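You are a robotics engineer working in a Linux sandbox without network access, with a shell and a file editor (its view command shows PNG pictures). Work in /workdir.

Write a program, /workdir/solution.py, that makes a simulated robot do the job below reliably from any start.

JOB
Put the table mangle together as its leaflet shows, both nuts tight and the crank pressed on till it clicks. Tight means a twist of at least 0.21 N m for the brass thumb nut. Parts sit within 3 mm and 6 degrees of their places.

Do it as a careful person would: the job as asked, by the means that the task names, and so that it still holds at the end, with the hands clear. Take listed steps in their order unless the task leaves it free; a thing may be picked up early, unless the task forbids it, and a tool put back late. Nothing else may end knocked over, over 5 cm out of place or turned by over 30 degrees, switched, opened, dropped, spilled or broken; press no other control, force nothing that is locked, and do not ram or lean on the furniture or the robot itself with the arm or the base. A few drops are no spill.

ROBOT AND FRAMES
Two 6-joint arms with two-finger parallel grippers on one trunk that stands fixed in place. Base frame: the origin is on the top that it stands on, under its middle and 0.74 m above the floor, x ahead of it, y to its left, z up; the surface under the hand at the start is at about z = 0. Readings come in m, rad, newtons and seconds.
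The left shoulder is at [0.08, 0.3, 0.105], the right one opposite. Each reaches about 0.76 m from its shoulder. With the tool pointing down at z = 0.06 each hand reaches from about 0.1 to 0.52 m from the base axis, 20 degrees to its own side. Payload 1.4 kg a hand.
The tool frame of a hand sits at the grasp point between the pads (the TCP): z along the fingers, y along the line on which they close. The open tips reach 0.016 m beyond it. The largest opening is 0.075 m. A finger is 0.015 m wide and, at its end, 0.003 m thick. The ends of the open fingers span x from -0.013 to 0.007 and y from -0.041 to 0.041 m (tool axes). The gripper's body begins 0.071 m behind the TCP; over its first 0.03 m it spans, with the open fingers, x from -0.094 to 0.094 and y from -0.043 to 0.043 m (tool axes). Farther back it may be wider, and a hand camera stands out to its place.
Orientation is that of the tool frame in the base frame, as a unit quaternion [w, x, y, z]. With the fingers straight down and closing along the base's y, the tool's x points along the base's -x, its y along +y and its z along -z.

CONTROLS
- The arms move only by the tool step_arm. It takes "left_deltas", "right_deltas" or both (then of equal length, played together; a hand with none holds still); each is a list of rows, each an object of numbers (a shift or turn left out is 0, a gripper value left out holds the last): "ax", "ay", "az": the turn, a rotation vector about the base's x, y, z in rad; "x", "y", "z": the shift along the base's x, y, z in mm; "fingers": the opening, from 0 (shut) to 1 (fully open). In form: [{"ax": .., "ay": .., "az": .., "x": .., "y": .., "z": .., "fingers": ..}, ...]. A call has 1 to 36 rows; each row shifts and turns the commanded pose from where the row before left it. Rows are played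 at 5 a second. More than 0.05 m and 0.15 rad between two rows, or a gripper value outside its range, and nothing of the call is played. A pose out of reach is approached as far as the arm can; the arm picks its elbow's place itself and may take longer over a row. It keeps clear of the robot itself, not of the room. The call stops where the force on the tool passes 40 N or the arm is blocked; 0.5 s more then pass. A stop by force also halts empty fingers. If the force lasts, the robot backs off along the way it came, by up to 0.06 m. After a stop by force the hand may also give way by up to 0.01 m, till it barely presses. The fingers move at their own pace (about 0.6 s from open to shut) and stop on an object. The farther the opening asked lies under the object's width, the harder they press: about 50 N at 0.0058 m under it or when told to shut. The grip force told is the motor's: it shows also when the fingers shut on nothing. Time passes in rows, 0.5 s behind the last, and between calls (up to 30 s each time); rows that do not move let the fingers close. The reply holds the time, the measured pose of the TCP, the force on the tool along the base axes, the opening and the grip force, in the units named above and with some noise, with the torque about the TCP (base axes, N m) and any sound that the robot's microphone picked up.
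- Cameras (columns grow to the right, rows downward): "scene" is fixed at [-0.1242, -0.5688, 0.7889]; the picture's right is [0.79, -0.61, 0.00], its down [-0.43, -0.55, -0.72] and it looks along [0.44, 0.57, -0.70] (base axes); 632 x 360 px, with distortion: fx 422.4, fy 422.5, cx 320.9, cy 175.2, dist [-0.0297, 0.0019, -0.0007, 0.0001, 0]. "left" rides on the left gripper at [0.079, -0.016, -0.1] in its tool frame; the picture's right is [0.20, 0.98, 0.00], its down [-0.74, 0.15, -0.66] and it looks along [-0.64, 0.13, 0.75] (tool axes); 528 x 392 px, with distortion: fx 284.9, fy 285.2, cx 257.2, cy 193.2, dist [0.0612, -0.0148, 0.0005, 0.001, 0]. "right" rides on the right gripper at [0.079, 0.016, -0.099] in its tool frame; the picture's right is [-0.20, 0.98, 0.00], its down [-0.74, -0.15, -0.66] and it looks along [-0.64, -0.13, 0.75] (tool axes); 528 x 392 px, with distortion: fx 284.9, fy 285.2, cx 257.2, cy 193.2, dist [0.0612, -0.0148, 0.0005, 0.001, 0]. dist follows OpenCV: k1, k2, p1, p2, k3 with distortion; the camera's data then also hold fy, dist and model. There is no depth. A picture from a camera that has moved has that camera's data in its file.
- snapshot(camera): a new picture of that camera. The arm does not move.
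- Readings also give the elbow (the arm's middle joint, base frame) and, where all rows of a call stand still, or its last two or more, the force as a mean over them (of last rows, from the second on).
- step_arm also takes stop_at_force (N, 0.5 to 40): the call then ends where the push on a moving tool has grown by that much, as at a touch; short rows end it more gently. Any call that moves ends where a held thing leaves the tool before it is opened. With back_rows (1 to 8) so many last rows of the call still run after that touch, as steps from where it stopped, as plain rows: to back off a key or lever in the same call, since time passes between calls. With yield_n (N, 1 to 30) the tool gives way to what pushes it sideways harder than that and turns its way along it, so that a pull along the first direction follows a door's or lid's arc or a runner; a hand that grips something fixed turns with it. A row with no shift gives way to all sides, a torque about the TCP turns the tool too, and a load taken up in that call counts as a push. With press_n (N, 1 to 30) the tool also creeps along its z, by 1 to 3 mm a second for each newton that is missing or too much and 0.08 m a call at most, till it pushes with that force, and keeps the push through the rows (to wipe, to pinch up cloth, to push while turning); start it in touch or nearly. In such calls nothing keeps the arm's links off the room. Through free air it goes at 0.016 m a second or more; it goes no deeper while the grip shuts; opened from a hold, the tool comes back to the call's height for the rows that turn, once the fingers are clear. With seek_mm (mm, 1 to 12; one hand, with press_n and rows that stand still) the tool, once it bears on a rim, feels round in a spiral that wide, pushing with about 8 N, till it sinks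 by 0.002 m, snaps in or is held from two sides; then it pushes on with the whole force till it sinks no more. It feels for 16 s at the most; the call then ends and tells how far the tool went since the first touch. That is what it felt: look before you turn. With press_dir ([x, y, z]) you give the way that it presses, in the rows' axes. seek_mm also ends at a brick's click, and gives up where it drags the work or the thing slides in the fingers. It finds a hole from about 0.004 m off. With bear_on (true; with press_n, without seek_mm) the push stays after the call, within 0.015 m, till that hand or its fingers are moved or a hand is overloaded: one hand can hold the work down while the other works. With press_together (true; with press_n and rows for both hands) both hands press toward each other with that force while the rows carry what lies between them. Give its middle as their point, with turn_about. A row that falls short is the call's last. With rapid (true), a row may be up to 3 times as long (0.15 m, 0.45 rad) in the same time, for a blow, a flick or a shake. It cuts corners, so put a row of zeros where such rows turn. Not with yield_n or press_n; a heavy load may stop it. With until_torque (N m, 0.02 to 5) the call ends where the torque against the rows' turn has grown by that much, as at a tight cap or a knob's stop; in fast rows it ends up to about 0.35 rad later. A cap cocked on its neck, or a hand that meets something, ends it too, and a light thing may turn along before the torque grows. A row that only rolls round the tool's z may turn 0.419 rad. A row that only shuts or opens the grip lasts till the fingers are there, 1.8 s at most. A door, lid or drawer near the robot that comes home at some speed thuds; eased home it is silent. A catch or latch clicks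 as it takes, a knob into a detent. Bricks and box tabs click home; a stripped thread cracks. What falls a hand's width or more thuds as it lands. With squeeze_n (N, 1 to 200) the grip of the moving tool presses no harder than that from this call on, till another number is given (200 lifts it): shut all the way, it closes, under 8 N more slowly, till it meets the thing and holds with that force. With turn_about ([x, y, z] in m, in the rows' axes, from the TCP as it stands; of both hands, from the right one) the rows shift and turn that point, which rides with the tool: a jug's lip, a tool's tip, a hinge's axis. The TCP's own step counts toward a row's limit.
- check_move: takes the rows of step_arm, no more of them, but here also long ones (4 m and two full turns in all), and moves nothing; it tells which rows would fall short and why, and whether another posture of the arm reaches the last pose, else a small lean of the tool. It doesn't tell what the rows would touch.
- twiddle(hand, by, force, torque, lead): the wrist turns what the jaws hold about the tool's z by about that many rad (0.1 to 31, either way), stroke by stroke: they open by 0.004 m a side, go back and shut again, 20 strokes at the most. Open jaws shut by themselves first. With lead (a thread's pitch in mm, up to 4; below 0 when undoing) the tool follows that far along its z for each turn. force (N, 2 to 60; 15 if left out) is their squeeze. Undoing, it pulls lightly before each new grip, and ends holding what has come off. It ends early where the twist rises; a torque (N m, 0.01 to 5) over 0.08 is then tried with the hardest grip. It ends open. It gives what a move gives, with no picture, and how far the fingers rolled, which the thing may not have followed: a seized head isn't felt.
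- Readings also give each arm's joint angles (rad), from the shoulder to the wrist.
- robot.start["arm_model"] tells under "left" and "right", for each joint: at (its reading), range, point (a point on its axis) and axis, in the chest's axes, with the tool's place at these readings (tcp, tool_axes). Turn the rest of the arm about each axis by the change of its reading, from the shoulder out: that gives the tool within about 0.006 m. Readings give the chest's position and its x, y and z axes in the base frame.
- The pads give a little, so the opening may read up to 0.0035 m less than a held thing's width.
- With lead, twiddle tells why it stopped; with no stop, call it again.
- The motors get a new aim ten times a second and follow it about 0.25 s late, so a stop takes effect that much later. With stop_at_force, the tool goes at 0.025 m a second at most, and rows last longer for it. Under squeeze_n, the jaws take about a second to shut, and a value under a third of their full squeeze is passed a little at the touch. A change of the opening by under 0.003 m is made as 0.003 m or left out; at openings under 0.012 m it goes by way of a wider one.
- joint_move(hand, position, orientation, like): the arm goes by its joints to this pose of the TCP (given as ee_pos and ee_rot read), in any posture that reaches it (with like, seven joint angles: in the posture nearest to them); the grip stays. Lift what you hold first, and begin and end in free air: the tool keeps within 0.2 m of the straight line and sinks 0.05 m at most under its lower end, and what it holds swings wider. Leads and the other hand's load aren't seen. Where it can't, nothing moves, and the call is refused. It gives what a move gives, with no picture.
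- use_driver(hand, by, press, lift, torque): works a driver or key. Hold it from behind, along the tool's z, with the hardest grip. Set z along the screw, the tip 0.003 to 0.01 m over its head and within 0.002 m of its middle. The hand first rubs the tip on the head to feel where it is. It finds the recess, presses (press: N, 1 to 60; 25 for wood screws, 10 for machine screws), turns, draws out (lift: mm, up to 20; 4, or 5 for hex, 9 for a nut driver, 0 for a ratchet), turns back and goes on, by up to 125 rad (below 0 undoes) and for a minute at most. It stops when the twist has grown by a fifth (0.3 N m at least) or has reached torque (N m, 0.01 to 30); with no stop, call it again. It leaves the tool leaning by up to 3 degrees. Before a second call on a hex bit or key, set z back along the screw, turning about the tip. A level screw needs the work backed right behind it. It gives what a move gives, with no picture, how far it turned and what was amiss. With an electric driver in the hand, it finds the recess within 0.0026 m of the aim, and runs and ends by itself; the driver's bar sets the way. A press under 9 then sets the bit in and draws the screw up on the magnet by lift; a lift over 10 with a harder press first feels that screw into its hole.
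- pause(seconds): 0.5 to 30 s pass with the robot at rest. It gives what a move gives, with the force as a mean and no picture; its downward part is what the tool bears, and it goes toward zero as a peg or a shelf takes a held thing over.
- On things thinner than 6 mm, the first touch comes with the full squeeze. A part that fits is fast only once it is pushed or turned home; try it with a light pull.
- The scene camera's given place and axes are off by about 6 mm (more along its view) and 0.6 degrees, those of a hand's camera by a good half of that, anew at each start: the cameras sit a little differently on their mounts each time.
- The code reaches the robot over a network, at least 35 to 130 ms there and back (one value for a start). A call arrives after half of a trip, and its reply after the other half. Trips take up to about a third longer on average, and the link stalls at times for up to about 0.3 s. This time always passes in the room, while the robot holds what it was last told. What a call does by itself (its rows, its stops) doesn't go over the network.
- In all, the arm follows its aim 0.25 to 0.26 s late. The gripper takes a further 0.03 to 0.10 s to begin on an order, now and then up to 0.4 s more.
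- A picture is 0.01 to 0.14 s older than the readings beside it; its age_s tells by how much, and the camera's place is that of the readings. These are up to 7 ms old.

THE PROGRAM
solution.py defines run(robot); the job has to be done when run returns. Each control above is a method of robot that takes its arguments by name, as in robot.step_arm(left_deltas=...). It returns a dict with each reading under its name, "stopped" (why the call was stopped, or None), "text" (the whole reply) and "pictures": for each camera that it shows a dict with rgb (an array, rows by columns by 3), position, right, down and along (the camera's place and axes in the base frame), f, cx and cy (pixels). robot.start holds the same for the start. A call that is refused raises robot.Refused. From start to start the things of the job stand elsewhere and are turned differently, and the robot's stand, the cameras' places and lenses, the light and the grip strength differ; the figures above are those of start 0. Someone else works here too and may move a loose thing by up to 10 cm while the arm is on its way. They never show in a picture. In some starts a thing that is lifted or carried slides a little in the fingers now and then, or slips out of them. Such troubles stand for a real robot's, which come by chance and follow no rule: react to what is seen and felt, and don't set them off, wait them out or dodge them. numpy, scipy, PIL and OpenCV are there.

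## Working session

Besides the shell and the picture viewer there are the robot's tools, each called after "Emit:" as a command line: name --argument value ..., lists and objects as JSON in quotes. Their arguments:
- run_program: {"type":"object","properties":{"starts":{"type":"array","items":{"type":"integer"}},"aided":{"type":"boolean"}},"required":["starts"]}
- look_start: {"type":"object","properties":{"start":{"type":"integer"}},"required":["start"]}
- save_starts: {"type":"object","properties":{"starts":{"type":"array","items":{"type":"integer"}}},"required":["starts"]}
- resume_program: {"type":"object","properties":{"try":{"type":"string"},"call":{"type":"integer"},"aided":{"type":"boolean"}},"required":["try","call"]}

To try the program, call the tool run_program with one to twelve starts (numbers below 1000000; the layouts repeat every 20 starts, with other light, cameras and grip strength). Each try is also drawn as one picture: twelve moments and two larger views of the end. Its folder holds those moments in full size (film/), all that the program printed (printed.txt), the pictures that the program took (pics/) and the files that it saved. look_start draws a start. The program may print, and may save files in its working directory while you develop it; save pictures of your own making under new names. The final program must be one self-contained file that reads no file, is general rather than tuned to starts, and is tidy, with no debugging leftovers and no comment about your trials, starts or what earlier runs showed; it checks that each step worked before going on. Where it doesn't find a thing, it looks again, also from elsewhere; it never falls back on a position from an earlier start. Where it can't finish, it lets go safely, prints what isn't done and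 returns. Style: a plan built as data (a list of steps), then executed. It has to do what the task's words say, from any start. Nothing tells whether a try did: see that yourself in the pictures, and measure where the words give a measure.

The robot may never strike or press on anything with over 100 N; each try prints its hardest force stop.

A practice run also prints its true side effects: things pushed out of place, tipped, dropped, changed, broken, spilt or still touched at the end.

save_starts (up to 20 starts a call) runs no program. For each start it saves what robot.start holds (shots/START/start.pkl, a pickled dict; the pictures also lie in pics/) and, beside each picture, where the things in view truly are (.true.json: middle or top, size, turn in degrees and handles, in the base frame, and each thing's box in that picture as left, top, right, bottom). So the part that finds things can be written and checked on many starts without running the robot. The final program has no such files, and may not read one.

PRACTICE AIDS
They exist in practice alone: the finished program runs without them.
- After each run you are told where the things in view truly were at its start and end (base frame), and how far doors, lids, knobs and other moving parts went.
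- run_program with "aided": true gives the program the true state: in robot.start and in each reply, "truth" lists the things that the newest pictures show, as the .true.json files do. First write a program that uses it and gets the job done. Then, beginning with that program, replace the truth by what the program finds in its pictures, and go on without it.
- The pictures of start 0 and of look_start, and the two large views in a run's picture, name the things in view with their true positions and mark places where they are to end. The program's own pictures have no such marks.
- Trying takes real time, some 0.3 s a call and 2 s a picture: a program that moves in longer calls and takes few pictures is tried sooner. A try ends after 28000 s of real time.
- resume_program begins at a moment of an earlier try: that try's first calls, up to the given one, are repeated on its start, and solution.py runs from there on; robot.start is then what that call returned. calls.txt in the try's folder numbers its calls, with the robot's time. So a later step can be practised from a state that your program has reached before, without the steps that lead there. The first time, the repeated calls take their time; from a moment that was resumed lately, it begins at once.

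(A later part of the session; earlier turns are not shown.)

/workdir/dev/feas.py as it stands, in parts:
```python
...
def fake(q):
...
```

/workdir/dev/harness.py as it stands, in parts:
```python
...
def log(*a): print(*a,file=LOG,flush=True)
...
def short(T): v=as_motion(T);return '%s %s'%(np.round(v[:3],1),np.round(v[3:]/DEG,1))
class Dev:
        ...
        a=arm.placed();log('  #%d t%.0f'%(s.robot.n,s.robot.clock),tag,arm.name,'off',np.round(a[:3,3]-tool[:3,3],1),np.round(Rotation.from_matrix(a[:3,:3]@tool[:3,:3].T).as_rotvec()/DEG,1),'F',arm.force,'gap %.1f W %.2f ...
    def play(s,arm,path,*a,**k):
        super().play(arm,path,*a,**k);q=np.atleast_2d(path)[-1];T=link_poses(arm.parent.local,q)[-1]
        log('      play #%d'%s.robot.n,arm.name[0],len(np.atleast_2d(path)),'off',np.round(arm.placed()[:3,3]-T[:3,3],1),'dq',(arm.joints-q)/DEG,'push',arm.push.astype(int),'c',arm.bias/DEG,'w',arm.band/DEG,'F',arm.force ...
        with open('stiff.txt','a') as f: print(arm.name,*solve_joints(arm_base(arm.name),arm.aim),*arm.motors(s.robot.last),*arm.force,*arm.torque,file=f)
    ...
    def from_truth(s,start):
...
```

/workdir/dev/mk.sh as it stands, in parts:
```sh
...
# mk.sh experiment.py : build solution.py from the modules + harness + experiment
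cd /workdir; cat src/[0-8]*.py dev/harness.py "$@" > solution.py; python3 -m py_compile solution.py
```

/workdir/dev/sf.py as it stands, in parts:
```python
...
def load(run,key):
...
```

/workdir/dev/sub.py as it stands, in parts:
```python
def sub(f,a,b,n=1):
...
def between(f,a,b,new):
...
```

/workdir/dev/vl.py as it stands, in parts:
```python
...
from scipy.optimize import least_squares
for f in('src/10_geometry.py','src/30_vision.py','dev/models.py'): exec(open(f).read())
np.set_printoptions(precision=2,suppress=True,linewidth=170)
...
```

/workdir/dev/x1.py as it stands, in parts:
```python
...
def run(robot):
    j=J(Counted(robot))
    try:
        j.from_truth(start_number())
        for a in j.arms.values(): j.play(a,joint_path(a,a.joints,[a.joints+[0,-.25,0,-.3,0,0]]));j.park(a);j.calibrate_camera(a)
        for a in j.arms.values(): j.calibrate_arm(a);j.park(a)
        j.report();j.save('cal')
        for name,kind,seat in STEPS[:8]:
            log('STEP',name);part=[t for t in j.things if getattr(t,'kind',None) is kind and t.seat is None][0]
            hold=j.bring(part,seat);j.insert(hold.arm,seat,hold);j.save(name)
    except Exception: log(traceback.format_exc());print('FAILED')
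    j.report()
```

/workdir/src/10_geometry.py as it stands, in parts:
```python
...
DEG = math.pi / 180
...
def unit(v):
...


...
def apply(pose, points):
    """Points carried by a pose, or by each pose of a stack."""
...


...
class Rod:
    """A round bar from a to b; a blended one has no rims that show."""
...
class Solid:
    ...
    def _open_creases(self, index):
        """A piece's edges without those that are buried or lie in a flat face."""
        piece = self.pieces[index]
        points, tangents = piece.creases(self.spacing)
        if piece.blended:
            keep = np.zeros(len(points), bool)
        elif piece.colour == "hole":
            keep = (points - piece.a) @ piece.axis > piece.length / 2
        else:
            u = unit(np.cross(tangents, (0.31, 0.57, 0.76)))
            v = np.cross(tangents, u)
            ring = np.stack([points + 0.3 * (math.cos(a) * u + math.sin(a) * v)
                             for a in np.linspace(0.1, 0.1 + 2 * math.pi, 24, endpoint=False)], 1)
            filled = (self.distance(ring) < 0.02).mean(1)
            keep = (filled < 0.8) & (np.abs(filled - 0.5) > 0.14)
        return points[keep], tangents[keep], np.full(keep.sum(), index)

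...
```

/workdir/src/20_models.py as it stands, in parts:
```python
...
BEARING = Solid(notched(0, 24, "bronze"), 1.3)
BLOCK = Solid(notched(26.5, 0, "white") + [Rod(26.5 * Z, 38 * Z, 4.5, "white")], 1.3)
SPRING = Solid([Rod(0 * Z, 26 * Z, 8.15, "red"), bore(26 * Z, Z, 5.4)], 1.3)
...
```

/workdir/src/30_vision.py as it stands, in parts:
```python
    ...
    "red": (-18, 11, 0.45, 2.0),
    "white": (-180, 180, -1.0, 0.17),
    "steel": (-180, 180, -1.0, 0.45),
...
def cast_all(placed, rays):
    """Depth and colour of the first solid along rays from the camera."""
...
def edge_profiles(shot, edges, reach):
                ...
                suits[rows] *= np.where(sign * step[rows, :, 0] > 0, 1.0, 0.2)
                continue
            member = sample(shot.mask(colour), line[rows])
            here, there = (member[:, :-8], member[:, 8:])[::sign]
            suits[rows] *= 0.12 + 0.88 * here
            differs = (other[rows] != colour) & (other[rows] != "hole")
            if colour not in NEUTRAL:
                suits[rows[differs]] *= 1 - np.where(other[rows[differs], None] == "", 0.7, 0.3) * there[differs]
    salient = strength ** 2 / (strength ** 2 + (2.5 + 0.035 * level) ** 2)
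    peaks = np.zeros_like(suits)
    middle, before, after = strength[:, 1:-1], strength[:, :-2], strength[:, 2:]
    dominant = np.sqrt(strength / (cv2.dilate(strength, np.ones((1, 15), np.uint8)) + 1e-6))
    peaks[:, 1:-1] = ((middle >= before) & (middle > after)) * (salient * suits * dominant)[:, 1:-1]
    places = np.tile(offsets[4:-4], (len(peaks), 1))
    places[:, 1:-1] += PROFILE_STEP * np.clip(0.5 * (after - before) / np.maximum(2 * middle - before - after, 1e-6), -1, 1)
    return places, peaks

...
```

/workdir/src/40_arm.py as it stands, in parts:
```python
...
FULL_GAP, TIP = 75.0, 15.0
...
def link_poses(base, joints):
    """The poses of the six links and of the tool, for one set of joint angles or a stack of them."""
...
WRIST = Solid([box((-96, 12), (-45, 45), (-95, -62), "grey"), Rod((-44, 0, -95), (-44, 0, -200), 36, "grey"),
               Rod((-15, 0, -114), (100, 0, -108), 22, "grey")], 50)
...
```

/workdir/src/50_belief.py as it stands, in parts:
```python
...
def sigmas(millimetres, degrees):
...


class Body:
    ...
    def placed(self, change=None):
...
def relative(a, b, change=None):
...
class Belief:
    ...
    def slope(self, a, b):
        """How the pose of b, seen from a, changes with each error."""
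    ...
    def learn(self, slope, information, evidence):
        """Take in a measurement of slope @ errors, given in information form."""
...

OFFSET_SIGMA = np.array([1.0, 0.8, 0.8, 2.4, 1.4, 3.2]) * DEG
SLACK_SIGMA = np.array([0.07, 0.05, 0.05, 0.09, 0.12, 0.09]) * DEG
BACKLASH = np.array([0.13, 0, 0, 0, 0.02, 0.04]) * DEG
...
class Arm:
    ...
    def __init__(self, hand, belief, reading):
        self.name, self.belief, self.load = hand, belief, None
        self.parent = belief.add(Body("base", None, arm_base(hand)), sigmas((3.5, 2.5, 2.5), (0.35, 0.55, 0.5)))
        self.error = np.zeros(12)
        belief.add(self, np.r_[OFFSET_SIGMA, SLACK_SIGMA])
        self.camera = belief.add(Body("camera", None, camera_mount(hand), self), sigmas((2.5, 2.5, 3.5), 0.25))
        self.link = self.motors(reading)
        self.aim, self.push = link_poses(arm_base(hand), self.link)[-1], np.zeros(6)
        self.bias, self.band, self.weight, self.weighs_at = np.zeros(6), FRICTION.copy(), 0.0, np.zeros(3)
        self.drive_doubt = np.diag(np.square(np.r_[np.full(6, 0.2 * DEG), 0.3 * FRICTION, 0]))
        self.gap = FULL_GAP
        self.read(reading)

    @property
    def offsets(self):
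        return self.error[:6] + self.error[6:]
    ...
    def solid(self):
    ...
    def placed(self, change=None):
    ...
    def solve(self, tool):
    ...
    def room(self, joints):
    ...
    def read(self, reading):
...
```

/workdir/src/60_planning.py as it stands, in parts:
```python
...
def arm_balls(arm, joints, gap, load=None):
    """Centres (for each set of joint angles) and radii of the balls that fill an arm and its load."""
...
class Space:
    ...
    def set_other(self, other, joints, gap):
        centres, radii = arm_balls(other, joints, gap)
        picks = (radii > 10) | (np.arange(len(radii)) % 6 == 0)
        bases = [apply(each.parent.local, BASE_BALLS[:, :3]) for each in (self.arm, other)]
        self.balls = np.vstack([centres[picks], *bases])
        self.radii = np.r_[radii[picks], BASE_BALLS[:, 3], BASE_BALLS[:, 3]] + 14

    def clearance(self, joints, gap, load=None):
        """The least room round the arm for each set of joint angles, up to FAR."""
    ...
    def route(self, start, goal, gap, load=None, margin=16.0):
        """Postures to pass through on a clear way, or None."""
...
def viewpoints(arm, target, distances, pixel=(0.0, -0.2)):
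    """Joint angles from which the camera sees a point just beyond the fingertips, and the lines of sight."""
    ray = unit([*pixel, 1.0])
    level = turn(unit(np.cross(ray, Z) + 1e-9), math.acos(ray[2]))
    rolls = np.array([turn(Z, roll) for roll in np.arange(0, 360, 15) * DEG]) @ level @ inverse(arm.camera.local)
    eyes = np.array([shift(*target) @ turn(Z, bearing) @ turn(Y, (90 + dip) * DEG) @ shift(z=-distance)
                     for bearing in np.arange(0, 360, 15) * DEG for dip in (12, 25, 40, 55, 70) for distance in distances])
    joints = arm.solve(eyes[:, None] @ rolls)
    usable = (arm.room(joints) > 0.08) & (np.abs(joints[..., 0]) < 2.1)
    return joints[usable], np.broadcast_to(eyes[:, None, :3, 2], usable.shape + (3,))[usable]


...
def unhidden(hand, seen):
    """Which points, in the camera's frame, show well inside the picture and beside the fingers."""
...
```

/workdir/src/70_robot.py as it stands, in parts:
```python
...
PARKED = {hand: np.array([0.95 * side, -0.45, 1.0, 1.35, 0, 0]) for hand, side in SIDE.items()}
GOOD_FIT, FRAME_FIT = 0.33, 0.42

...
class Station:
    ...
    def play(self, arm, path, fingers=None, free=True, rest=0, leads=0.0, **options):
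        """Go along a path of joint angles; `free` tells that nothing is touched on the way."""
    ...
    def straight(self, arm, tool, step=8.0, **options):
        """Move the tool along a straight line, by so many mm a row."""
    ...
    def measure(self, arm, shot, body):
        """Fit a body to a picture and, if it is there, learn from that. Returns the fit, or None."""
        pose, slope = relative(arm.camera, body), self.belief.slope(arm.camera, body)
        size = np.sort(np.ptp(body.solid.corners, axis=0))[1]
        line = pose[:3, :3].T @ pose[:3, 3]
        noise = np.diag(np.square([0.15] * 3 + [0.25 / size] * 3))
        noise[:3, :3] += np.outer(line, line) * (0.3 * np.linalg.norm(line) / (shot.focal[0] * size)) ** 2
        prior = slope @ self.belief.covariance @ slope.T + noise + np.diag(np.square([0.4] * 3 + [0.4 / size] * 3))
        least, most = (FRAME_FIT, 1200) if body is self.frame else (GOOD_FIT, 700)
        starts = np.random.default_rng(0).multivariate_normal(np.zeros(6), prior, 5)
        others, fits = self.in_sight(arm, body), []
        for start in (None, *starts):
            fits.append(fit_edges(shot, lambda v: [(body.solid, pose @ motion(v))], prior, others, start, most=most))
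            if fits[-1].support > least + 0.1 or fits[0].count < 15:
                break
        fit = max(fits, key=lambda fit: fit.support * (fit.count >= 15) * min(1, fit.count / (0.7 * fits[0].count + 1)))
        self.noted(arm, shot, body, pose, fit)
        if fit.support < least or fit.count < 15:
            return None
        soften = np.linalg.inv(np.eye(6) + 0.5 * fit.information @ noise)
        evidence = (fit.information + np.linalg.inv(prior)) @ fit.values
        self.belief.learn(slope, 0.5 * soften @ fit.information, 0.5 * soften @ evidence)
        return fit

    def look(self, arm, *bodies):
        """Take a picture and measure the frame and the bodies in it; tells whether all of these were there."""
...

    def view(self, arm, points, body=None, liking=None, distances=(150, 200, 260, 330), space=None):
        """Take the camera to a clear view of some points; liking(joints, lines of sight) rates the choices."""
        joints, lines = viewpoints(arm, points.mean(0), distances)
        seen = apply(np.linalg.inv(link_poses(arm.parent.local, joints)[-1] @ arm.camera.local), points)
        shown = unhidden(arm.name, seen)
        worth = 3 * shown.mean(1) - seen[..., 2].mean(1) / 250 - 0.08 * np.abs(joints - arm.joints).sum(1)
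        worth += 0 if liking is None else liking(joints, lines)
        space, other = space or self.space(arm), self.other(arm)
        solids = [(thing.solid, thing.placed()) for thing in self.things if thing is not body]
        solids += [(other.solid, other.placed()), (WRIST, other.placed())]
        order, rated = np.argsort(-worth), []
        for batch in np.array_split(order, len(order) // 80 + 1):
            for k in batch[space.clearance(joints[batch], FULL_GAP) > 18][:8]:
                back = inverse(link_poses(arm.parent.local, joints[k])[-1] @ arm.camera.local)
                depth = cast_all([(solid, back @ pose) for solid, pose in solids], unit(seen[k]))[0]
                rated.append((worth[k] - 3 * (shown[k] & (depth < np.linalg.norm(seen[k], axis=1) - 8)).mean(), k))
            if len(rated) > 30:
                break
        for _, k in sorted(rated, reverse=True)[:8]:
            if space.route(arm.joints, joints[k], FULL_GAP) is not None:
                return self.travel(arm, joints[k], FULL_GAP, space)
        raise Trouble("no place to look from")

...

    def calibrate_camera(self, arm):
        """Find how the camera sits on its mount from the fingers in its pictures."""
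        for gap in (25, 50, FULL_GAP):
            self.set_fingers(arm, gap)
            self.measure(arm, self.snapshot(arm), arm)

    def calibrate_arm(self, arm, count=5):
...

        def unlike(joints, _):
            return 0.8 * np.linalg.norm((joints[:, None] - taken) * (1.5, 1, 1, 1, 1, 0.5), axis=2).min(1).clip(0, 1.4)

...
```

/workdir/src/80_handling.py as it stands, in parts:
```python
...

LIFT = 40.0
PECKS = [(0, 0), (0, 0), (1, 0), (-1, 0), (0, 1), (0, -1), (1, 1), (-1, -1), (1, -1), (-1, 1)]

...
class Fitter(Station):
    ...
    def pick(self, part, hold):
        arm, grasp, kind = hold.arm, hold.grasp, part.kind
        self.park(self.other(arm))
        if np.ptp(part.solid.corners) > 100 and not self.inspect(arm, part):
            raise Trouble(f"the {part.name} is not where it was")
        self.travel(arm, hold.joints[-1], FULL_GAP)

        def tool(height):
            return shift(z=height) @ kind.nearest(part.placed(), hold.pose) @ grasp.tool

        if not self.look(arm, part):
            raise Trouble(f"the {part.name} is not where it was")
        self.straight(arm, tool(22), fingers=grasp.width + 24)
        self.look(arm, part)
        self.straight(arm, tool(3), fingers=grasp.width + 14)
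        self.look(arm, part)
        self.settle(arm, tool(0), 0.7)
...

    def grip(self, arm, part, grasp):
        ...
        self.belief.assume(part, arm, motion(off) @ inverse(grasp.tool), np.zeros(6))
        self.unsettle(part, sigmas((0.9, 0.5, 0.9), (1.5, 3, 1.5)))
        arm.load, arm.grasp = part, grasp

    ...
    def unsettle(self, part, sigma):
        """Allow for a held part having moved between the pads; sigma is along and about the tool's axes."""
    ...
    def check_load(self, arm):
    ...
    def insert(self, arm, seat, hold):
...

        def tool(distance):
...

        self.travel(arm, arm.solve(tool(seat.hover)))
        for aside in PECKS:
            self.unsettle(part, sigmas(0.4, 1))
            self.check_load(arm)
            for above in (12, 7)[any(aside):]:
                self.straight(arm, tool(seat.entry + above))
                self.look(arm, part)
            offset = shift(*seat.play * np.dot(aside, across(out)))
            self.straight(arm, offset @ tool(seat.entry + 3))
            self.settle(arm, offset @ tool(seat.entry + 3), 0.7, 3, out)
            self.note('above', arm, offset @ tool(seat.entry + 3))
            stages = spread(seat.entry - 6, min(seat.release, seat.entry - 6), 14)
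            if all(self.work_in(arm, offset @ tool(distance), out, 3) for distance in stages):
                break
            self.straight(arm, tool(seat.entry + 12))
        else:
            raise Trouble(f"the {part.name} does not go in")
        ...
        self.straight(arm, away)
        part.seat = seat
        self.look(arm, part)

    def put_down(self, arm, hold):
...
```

```bash
cd /workdir; export OMP_NUM_THREADS=1; python3 - <<'E'
import pickle,numpy as np
np.set_printoptions(precision=4,suppress=True,linewidth=150)
for s in range(20):
    d=pickle.load(open(f'shots/{s}/start.pkl','rb'));m=d['arm_model']
    if s==0: print(d.keys());print(m['right'])
    print(s,d['chest position'],d['chest axes'][0],d['chest axes'][2],d['left_ee_pos'],d['right_ee_pos'],d['right_joint angles'][0])
E
python3 dev/sf.py 013_start2 3 4 55 130 132 142 142_frame; cp v/a.png v/b.png; python3 dev/sf.py 013_start0 3 4 55 246 253 256
```

```text
dict_keys(['stopped', 'text', 'clock', 'left_ee_pos', 'left_ee_rot', 'left_ft_force', 'left_wrist_torque', 'left_finger_gap', 'left_grip_force', 'left_joint angles', 'left_elbow', 'right_ee_pos', 'right_ee_rot', 'right_ft_force', 'right_wrist_torque', 'right_finger_gap', 'right_grip_force', 'right_joint angles', 'right_elbow', 'chest position', 'chest axes', 'pictures', 'arm_model'])
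{'at': [0.00698, 0.45204, 0.0, 1.28491, 1.42768, 1.56661, 0.00646], 'range': [[-2.58309, 3.01942], [-1.53589, 2.05949], [0.0, 0.0], [0.03491, 3.05433], [-1.53589, 1.53589], [0.03491, 3.10669], [-2.05949, 2.05949]], 'point': [[0.06, -0.3, -0.0409], [0.08, -0.2998, 0.0], [0.08, -0.2998, 0.0], [0.1953, -0.299, 0.2375], [0.4469, -0.2973, 0.2562], [0.4846, -0.297, 0.1813], [0.4443, -0.2972, 0.1469]], 'axis': [[0.0, 0.0, 1.0], [-0.007, 1.0, 0.0], [0.0, 0.0, 0.0], [-0.007, 1.0, 0.0], [-0.007, 1.0, 0.0], [-0.9997, -0.007, 0.023], [-0.0231, 0.004, -0.9997]], 'slides': [False, False, False, False, False, False, False], 'tcp': [0.3973, -0.2967, 0.0169], 'tool_axes': [[-0.9997, -0.0004, 0.0231], [-0.0003, 1.0, 0.004], [-0.0231, 0.004, -0.9997]]}
0 [0.0, -0.0001, 0.105] [1.0, 0.0, 0.0] [0.0, 0.0, 1.0] [0.3968, 0.2963, 0.1168] [0.3974, -0.2968, 0.1219] 0.007
1 [0.0, 0.0, 0.105] [1.0, 0.0, 0.0] [0.0, 0.0, 1.0] [0.3979, 0.2967, 0.1117] [0.3992, -0.2966, 0.121] 0.007
2 [0.0001, 0.0, 0.105] [1.0, 0.0, 0.0] [0.0, 0.0, 1.0] [0.3978, 0.2966, 0.1181] [0.3973, -0.2965, 0.1219] 0.007
3 [-0.0002, -0.0001, 0.1051] [1.0, 0.0, 0.0] [0.0, 0.0, 1.0] [0.3965, 0.2963, 0.1165] [0.3965, -0.2965, 0.1218] 0.007
4 [0.0, -0.0002, 0.105] [1.0, 0.0, 0.0] [0.0, 0.0, 1.0] [0.398, 0.2965, 0.1116] [0.398, -0.2966, 0.1218] 0.007
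5 [-0.0001, 0.0001, 0.1049] [1.0, 0.0, 0.0] [0.0, 0.0, 1.0] [0.3972, 0.2985, 0.1092] [0.3955, -0.2971, 0.1271] 0.007
6 [-0.0, 0.0, 0.105] [1.0, 0.0, 0.0] [0.0, 0.0, 1.0] [0.3868, 0.2211, 0.1318] [0.3983, -0.2971, 0.1217] 0.005
7 [0.0001, 0.0002, 0.1051] [1.0, 0.0, 0.0] [0.0, 0.0, 1.0] [0.3869, 0.221, 0.1282] [0.3951, -0.297, 0.1228] 0.007
8 [0.0, 0.0001, 0.105] [1.0, 0.0, 0.0] [0.0, 0.0, 1.0] [0.2981, 0.2433, 0.1217] [0.3967, -0.2968, 0.1219] 0.007
9 [0.0001, -0.0001, 0.105] [1.0, 0.0, 0.0] [0.0, 0.0, 1.0] [0.3971, 0.2965, 0.1261] [0.3956, -0.2966, 0.127] 0.007
10 [0.0, 0.0001, 0.1051] [1.0, 0.0, 0.0] [0.0, 0.0, 1.0] [0.3965, 0.2966, 0.1168] [0.3966, -0.2964, 0.1218] 0.007
11 [0.0002, 0.0001, 0.1049] [1.0, 0.0, 0.0] [0.0, 0.0, 1.0] [0.3963, 0.2972, 0.1347] [0.3965, -0.2968, 0.1219] 0.007
12 [0.0001, 0.0, 0.105] [1.0, 0.0, 0.0] [0.0, 0.0, 1.0] [0.3953, 0.2969, 0.1177] [0.3961, -0.2966, 0.1228] 0.007
13 [0.0002, 0.0002, 0.1051] [1.0, 0.0, 0.0] [0.0, 0.0, 1.0] [0.3955, 0.2969, 0.117] [0.397, -0.2962, 0.122] 0.007
14 [0.0001, -0.0, 0.1052] [1.0, 0.0, 0.0] [0.0, 0.0, 1.0] [0.3869, 0.2213, 0.1301] [0.3967, -0.2965, 0.122] 0.007
15 [-0.0001, 0.0002, 0.105] [1.0, 0.0, 0.0] [0.0, 0.0, 1.0] [0.3049, 0.297, 0.1201] [0.3974, -0.2964, 0.1221] 0.007
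16 [-0.0001, 0.0001, 0.1049] [1.0, 0.0, 0.0] [0.0, 0.0, 1.0] [0.3979, 0.2965, 0.1103] [0.3968, -0.2968, 0.1218] 0.007
17 [0.0001, -0.0001, 0.1049] [1.0, 0.0, 0.0] [0.0, 0.0, 1.0] [0.3976, 0.2965, 0.1187] [0.3975, -0.2969, 0.1221] 0.005
18 [-0.0001, 0.0003, 0.105] [1.0, 0.0, 0.0] [0.0, 0.0, 1.0] [0.3962, 0.2966, 0.1239] [0.3967, -0.2969, 0.1283] 0.007
19 [0.0, 0.0001, 0.105] [1.0, 0.0, 0.0] [0.0, 0.0, 1.0] [0.3987, 0.2965, 0.111] [0.3967, -0.2969, 0.1222] 0.007
```

View /workdir/v/b.png

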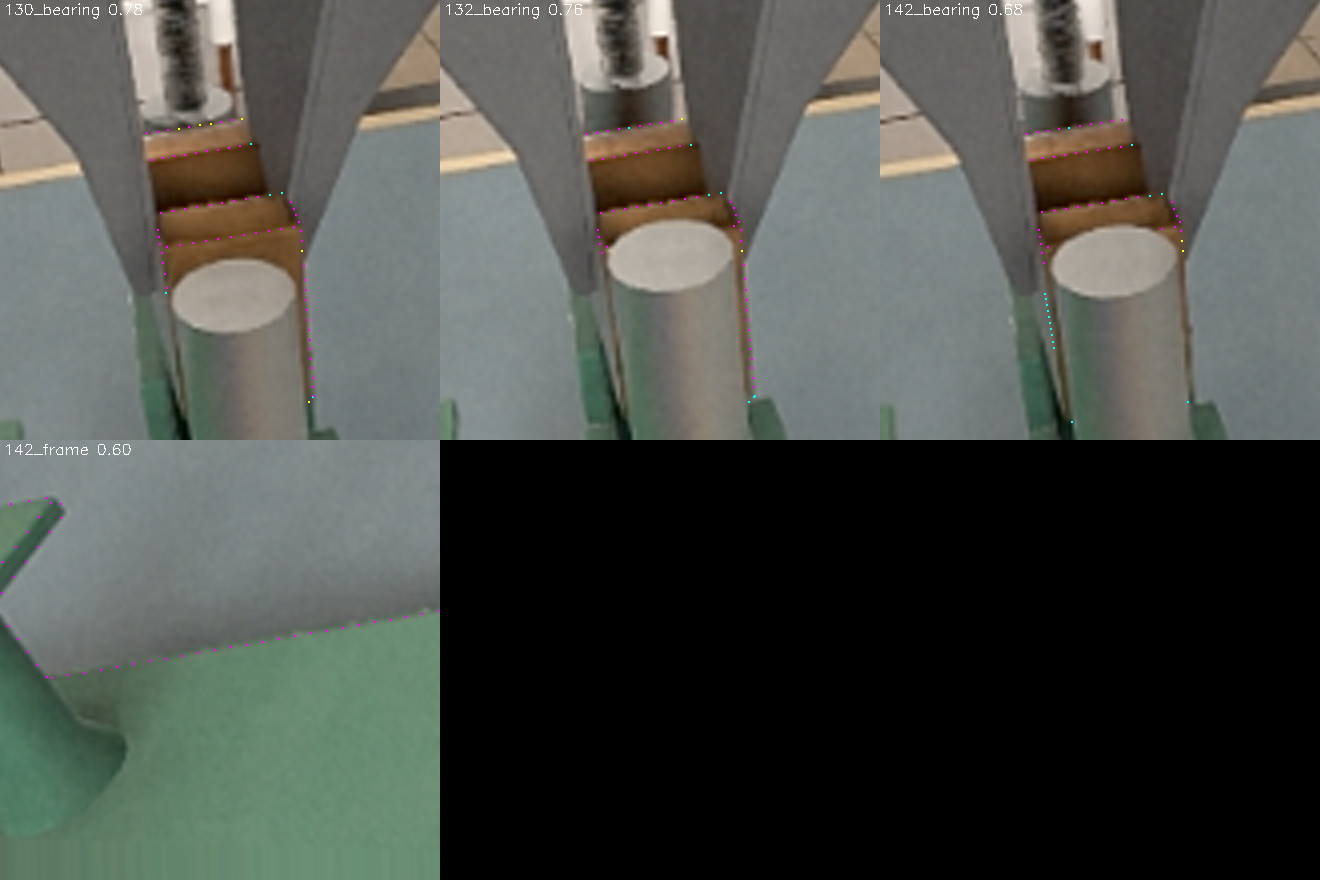

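View /workdir/v/a.png

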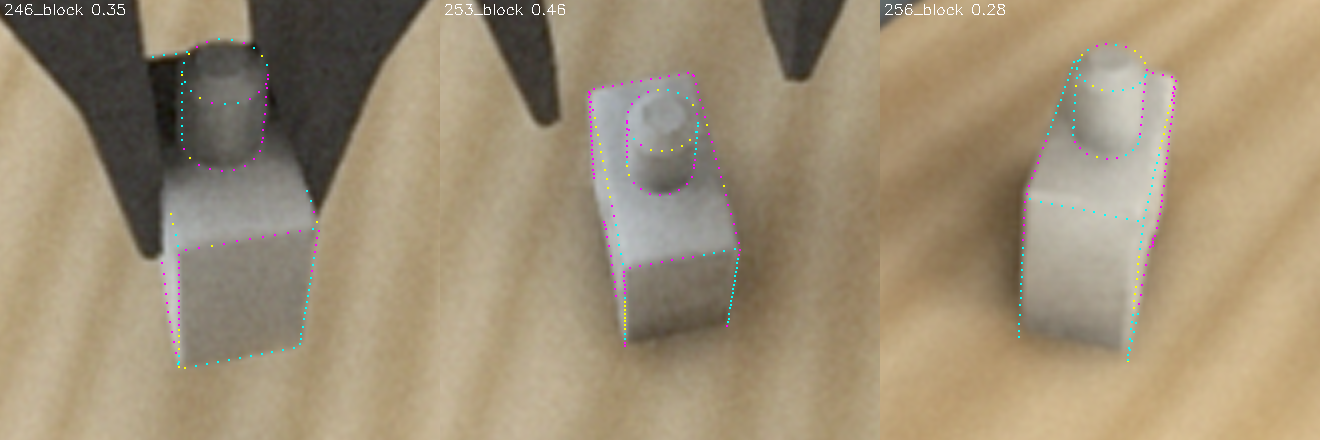

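```bash
cd /workdir
python3 - <<'E'
exec(open('/workdir/dev/sub.py').read())
f='src/50_belief.py'
sub(f,"sigmas((3.5, 2.5, 2.5), (0.35, 0.55, 0.5))","sigmas((14, 9, 7), (0.35, 0.65, 0.5))")
sub(f,"np.array([1.0, 0.8, 0.8, 2.4, 1.4, 3.2])","np.array([0.8, 0.9, 0.8, 2.8, 1.5, 3.5])")
sub(f,"""        self.read(reading)

""","""        self.read(reading)
        belief.learn(belief.slope(None, self)[:3], np.eye(3) / TOOL_SIGMA ** 2, np.zeros(3))

""")
sub(f,"SLACK_SIGMA = ","TOOL_SIGMA = 5.0\nSLACK_SIGMA = ")
f='src/30_vision.py'
sub(f,'"white": (-180, 180, -1.0, 0.17)','"white": (-180, 180, -1.0, 0.30)');sub(f,"(2.5 + 0.035 * level)","(2.5 + 0.022 * level)")
sub('src/20_models.py','[Rod(26.5 * Z, 38 * Z, 4.5, "white")]','[Rod(26.5 * Z, 35.8 * Z, 4.5, "white", True), Rod(35.8 * Z, 38 * Z, 3.1, "white")]')
sub('src/10_geometry.py','''            keep = np.zeros(len(points), bool)''','''            keep = np.zeros(len(points), bool)''')
f='src/60_planning.py'
sub(f,'''        centres, radii = arm_balls(other, joints, gap)
        picks = (radii > 10) | (np.arange(len(radii)) % 6 == 0)
''','''        centres, radii = arm_balls(other, joints, gap)
        picks = (radii > 10) | (np.arange(len(radii)) % 6 == 0)
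''')
open('/workdir/'+f,'a').write('''

def sharpness(doubt, marks, eyes, shown):
    """How well a body's marks would be known after seeing those that show from each eye, on a log scale."""
    slopes = np.array([np.c_[np.eye(3), np.cross(np.eye(3), mark).T] for mark in marks])
    squares = slopes.swapaxes(1, 2) @ slopes
    rays = marks - eyes[:, None]
    weights = shown / (0.2 + (0.005 * np.linalg.norm(rays, axis=2)) ** 2) / 2
    along = np.einsum("mna,nai->mni", unit(rays), slopes)
    information = np.einsum("mn,nij->mij", weights, squares) - (along * weights[..., None]).swapaxes(1, 2) @ along
    left = np.linalg.inv(np.eye(6) + doubt @ information) @ doubt
    return -0.5 * np.log(np.einsum("mij,ji->m", left, squares.mean(0)))
''')
f='src/70_robot.py'
sub(f,"GOOD_FIT, FRAME_FIT = 0.33","GOOD_FIT, FRAME_FIT = 0.3")
between(f,"        size = np.sort(np.ptp","        least, most",'''        extents, rough = np.ptp(body.solid.corners, axis=0), 0.2 if body is self.frame or body is arm else 0.6
        line, spans = pose[:3, :3].T @ apply(pose, body.solid.marks.mean(0)), np.maximum(np.roll(extents, 1), np.roll(extents, 2))
        noise = np.diag(np.square([0.2] * 3 + list(rough * 1.3 / spans)))
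        noise[:3, :3] += np.outer(line, line) * (rough / np.median(extents)) ** 2
        prior = slope @ self.belief.covariance @ slope.T + noise + np.diag(np.square([0.4] * 3 + list(0.4 / spans)))
''')
between(f,"    def view(","    def calibrate_camera",'''    def view(self, arm, body, pose=None, liking=None):
        """Take the camera to where it learns most about a body at a pose; liking(joints) adds to the choice."""
        pose = body.placed() if pose is None else pose
        marks, other = body.solid.marks, self.other(arm)
        doubt = self.belief.doubt(None if body is self.frame else self.frame, body)
        joints = viewpoints(arm, apply(pose, marks.mean(0)), (160, 210, 270, 340))
        backs = np.linalg.inv(link_poses(arm.parent.local, joints)[-1] @ arm.camera.local)
        seen, eyes = apply(backs @ pose, marks), np.linalg.inv(backs @ pose)[:, :3, 3]
        extra = -0.05 * np.abs(joints - arm.joints).sum(1) + (0 if liking is None else liking(joints))
        shown = unhidden(arm.name, seen)

        def worth(rows):
            return 2 * sharpness(doubt, marks, eyes[rows], shown[rows]) + 2 * shown[rows].mean(1) + extra[rows]

        solids = [(thing.solid, thing.placed()) for thing in self.things if thing is not body]
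        solids += [(other.solid, other.placed()), (WRIST, other.placed())]
        space, order, clear = self.space(arm), np.argsort(-worth(slice(None))), []
        for batch in np.array_split(order, len(order) // 80 + 1):
            clear += list(batch[space.clearance(joints[batch], FULL_GAP) > 20][:7])
            if len(clear) > 50:
                break
        for k in clear:
            depth = cast_all([(solid, backs[k] @ where) for solid, where in solids], unit(seen[k]))[0]
            shown[k] &= depth > np.linalg.norm(seen[k], axis=1) - 4
        for k in np.array(clear, int)[np.argsort(-worth(clear))[:8]]:
            if space.route(arm.joints, joints[k], FULL_GAP) is not None:
                self.travel(arm, joints[k], FULL_GAP, space)
                return True
        return False

    def inspect(self, arm, body, liking=None):
        """Look at a body from a good place; tells whether it was there."""
        return self.view(arm, body, liking=liking) and self.look(arm, body)

''')
sub(f,"def unlike(joints, _):","def unlike(joints):")
sub('src/60_planning.py','just beyond the fingertips, and the lines of sight."""','just beyond the fingertips."""')
sub('src/60_planning.py','''    usable = (arm.room(joints) > 0.08) & (np.abs(joints[..., 0]) < 2.1)
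    return joints[usable], np.broadcast_to(eyes[:, None, :3, 2], usable.shape + (3,))[usable]''','''    return joints[(arm.room(joints) > 0.08) & (np.abs(joints[..., 0]) < 2.1)]''')
f='src/80_handling.py'
sub(f,"sigmas((0.9, 0.5, 0.9), (1.5, 3, 1.5))","sigmas((1.5, 0.25, 1.5), (0.6, 3, 0.6))")
between(f,"        self.travel(arm, arm.solve(tool(seat.hover)))","            offset = shift",'''        self.travel(arm, arm.solve(tool(seat.hover)))
        self.unsettle(part, SLIDING)
        self.check_load(arm)
        self.straight(arm, tool(seat.entry + 12))
        self.look(arm, part)
        watchers = [arm, self.other(arm)] if self.view(self.other(arm), part) else [arm]
        for aside in PECKS:
            for above in (12, 6):
                self.straight(arm, tool(seat.entry + above))
                for watcher in watchers:
                    self.look(watcher, part)
''')
sub(f,"            self.straight(arm, tool(seat.entry + 12))\n        else:","            self.unsettle(part, SLIDING)\n        else:")
sub(f,"        self.look(arm, part)\n        away =","        for watcher in watchers:\n            self.look(watcher, part)\n        away =")
sub(f,"        part.seat = seat\n        self.look(arm, part)","        part.seat = seat\n        for watcher in watchers:\n            self.look(watcher, part)")
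sub(f,"LIFT = 40.0","LIFT = 40.0\nSLIDING = sigmas((1, 0.1, 1), (0.2, 1.5, 0.2))")
sub('dev/harness.py',"    def play(s,","    def save_rel(s,tag,part): log('  REL',tag,part.name,short(relative(s.frame,part)))\n    def play(s,")
E
sed -i 's/j.save(name)/j.save_rel(name,part);j.save(name)/' dev/x1.py; dev/mk.sh dev/x1.py
cat > dev/fake.py <<'E'
exec(open('/workdir/dev/lib.py').read());import os;os.chdir('/tmp');exec(open('/workdir/dev/harness.py').read());os.chdir('/workdir')
class FakeRobot:
    Refused=RuntimeError;n=0;clock=0
    def __init__(s,start): s.start=pickle.load(open(f'/workdir/shots/{start%20}/start.pkl','rb'))
class Off(Dev,Fitter):
    def travel(s,arm,joints,*a,**k): arm.link=joints-arm.offsets
def offline(start):
    j=Off(FakeRobot(start));j.from_truth(start)
    for a in j.arms.values(): a.link=PARKED[a.name].copy()
    return j
E
cat > /tmp/a.py <<'E'
exec(open('/workdir/dev/fake.py').read())
j=offline(2);a=j.arms['left']
for b in (j.frame,j.things[1],j.things[7]):
    t=time.time();print(j.view(a,b),a.joints/DEG,short(relative(b,a.camera)),time.time()-t)
E
OMP_NUM_THREADS=1 python3 /tmp/a.py
```

```text
True [ -7.63  16.63  72.87  75.95  47.71 -90.94] [-32.3 113.1 397.5] [ -2.3 174.4 -12.2] 0.3480076789855957
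True [ -63.56   51.64   44.38   37.33   34.12 -103.26] [193.   24.5 290.6] [160.1  58.3 -46.5] 0.12373566627502441
True [-34.74  22.83  94.36  74.27  38.08 -28.82] [  7.4  91.  197.9] [102.5 124.2 -11.2] 0.3750131130218506
```

```bash
cd /workdir; wc -l src/*.py dev/*.py; ls runs | tail -8
```

```text
   292 src/10_geometry.py
    85 src/20_models.py
   226 src/30_vision.py
   116 src/40_arm.py
   218 src/50_belief.py
   140 src/60_planning.py
   131 src/65_grasping.py
   186 src/70_robot.py
   201 src/80_handling.py
    32 dev/ba0.py
    15 dev/bench.py
    12 dev/e1.py
    27 dev/e2.py
    35 dev/e3.py
    32 dev/e4.py
    36 dev/e5.py
    10 dev/fake.py
    23 dev/feas.py
    17 dev/fing.py
    14 dev/fr.py
    22 dev/frfit.py
    55 dev/harness.py
    41 dev/kc.py
    53 dev/kc2.py
    19 dev/kin0.py
     9 dev/lay.py
    20 dev/lib.py
    15 dev/lm.py
    17 dev/m.py
    73 dev/models.py
    19 dev/mont.py
    13 dev/ov0.py
    31 dev/parts.py
    16 dev/sf.py
    13 dev/stf.py
     4 dev/sub.py
    21 dev/tri.py
    14 dev/truth.py
    61 dev/vl.py
    15 dev/x1.py
    13 dev/x2.py
   113 dev/xlib.py
  2505 total
011_start0
012_start0
012_start2
012_start5
013_start0
013_start2
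013_start5
013_start9
```

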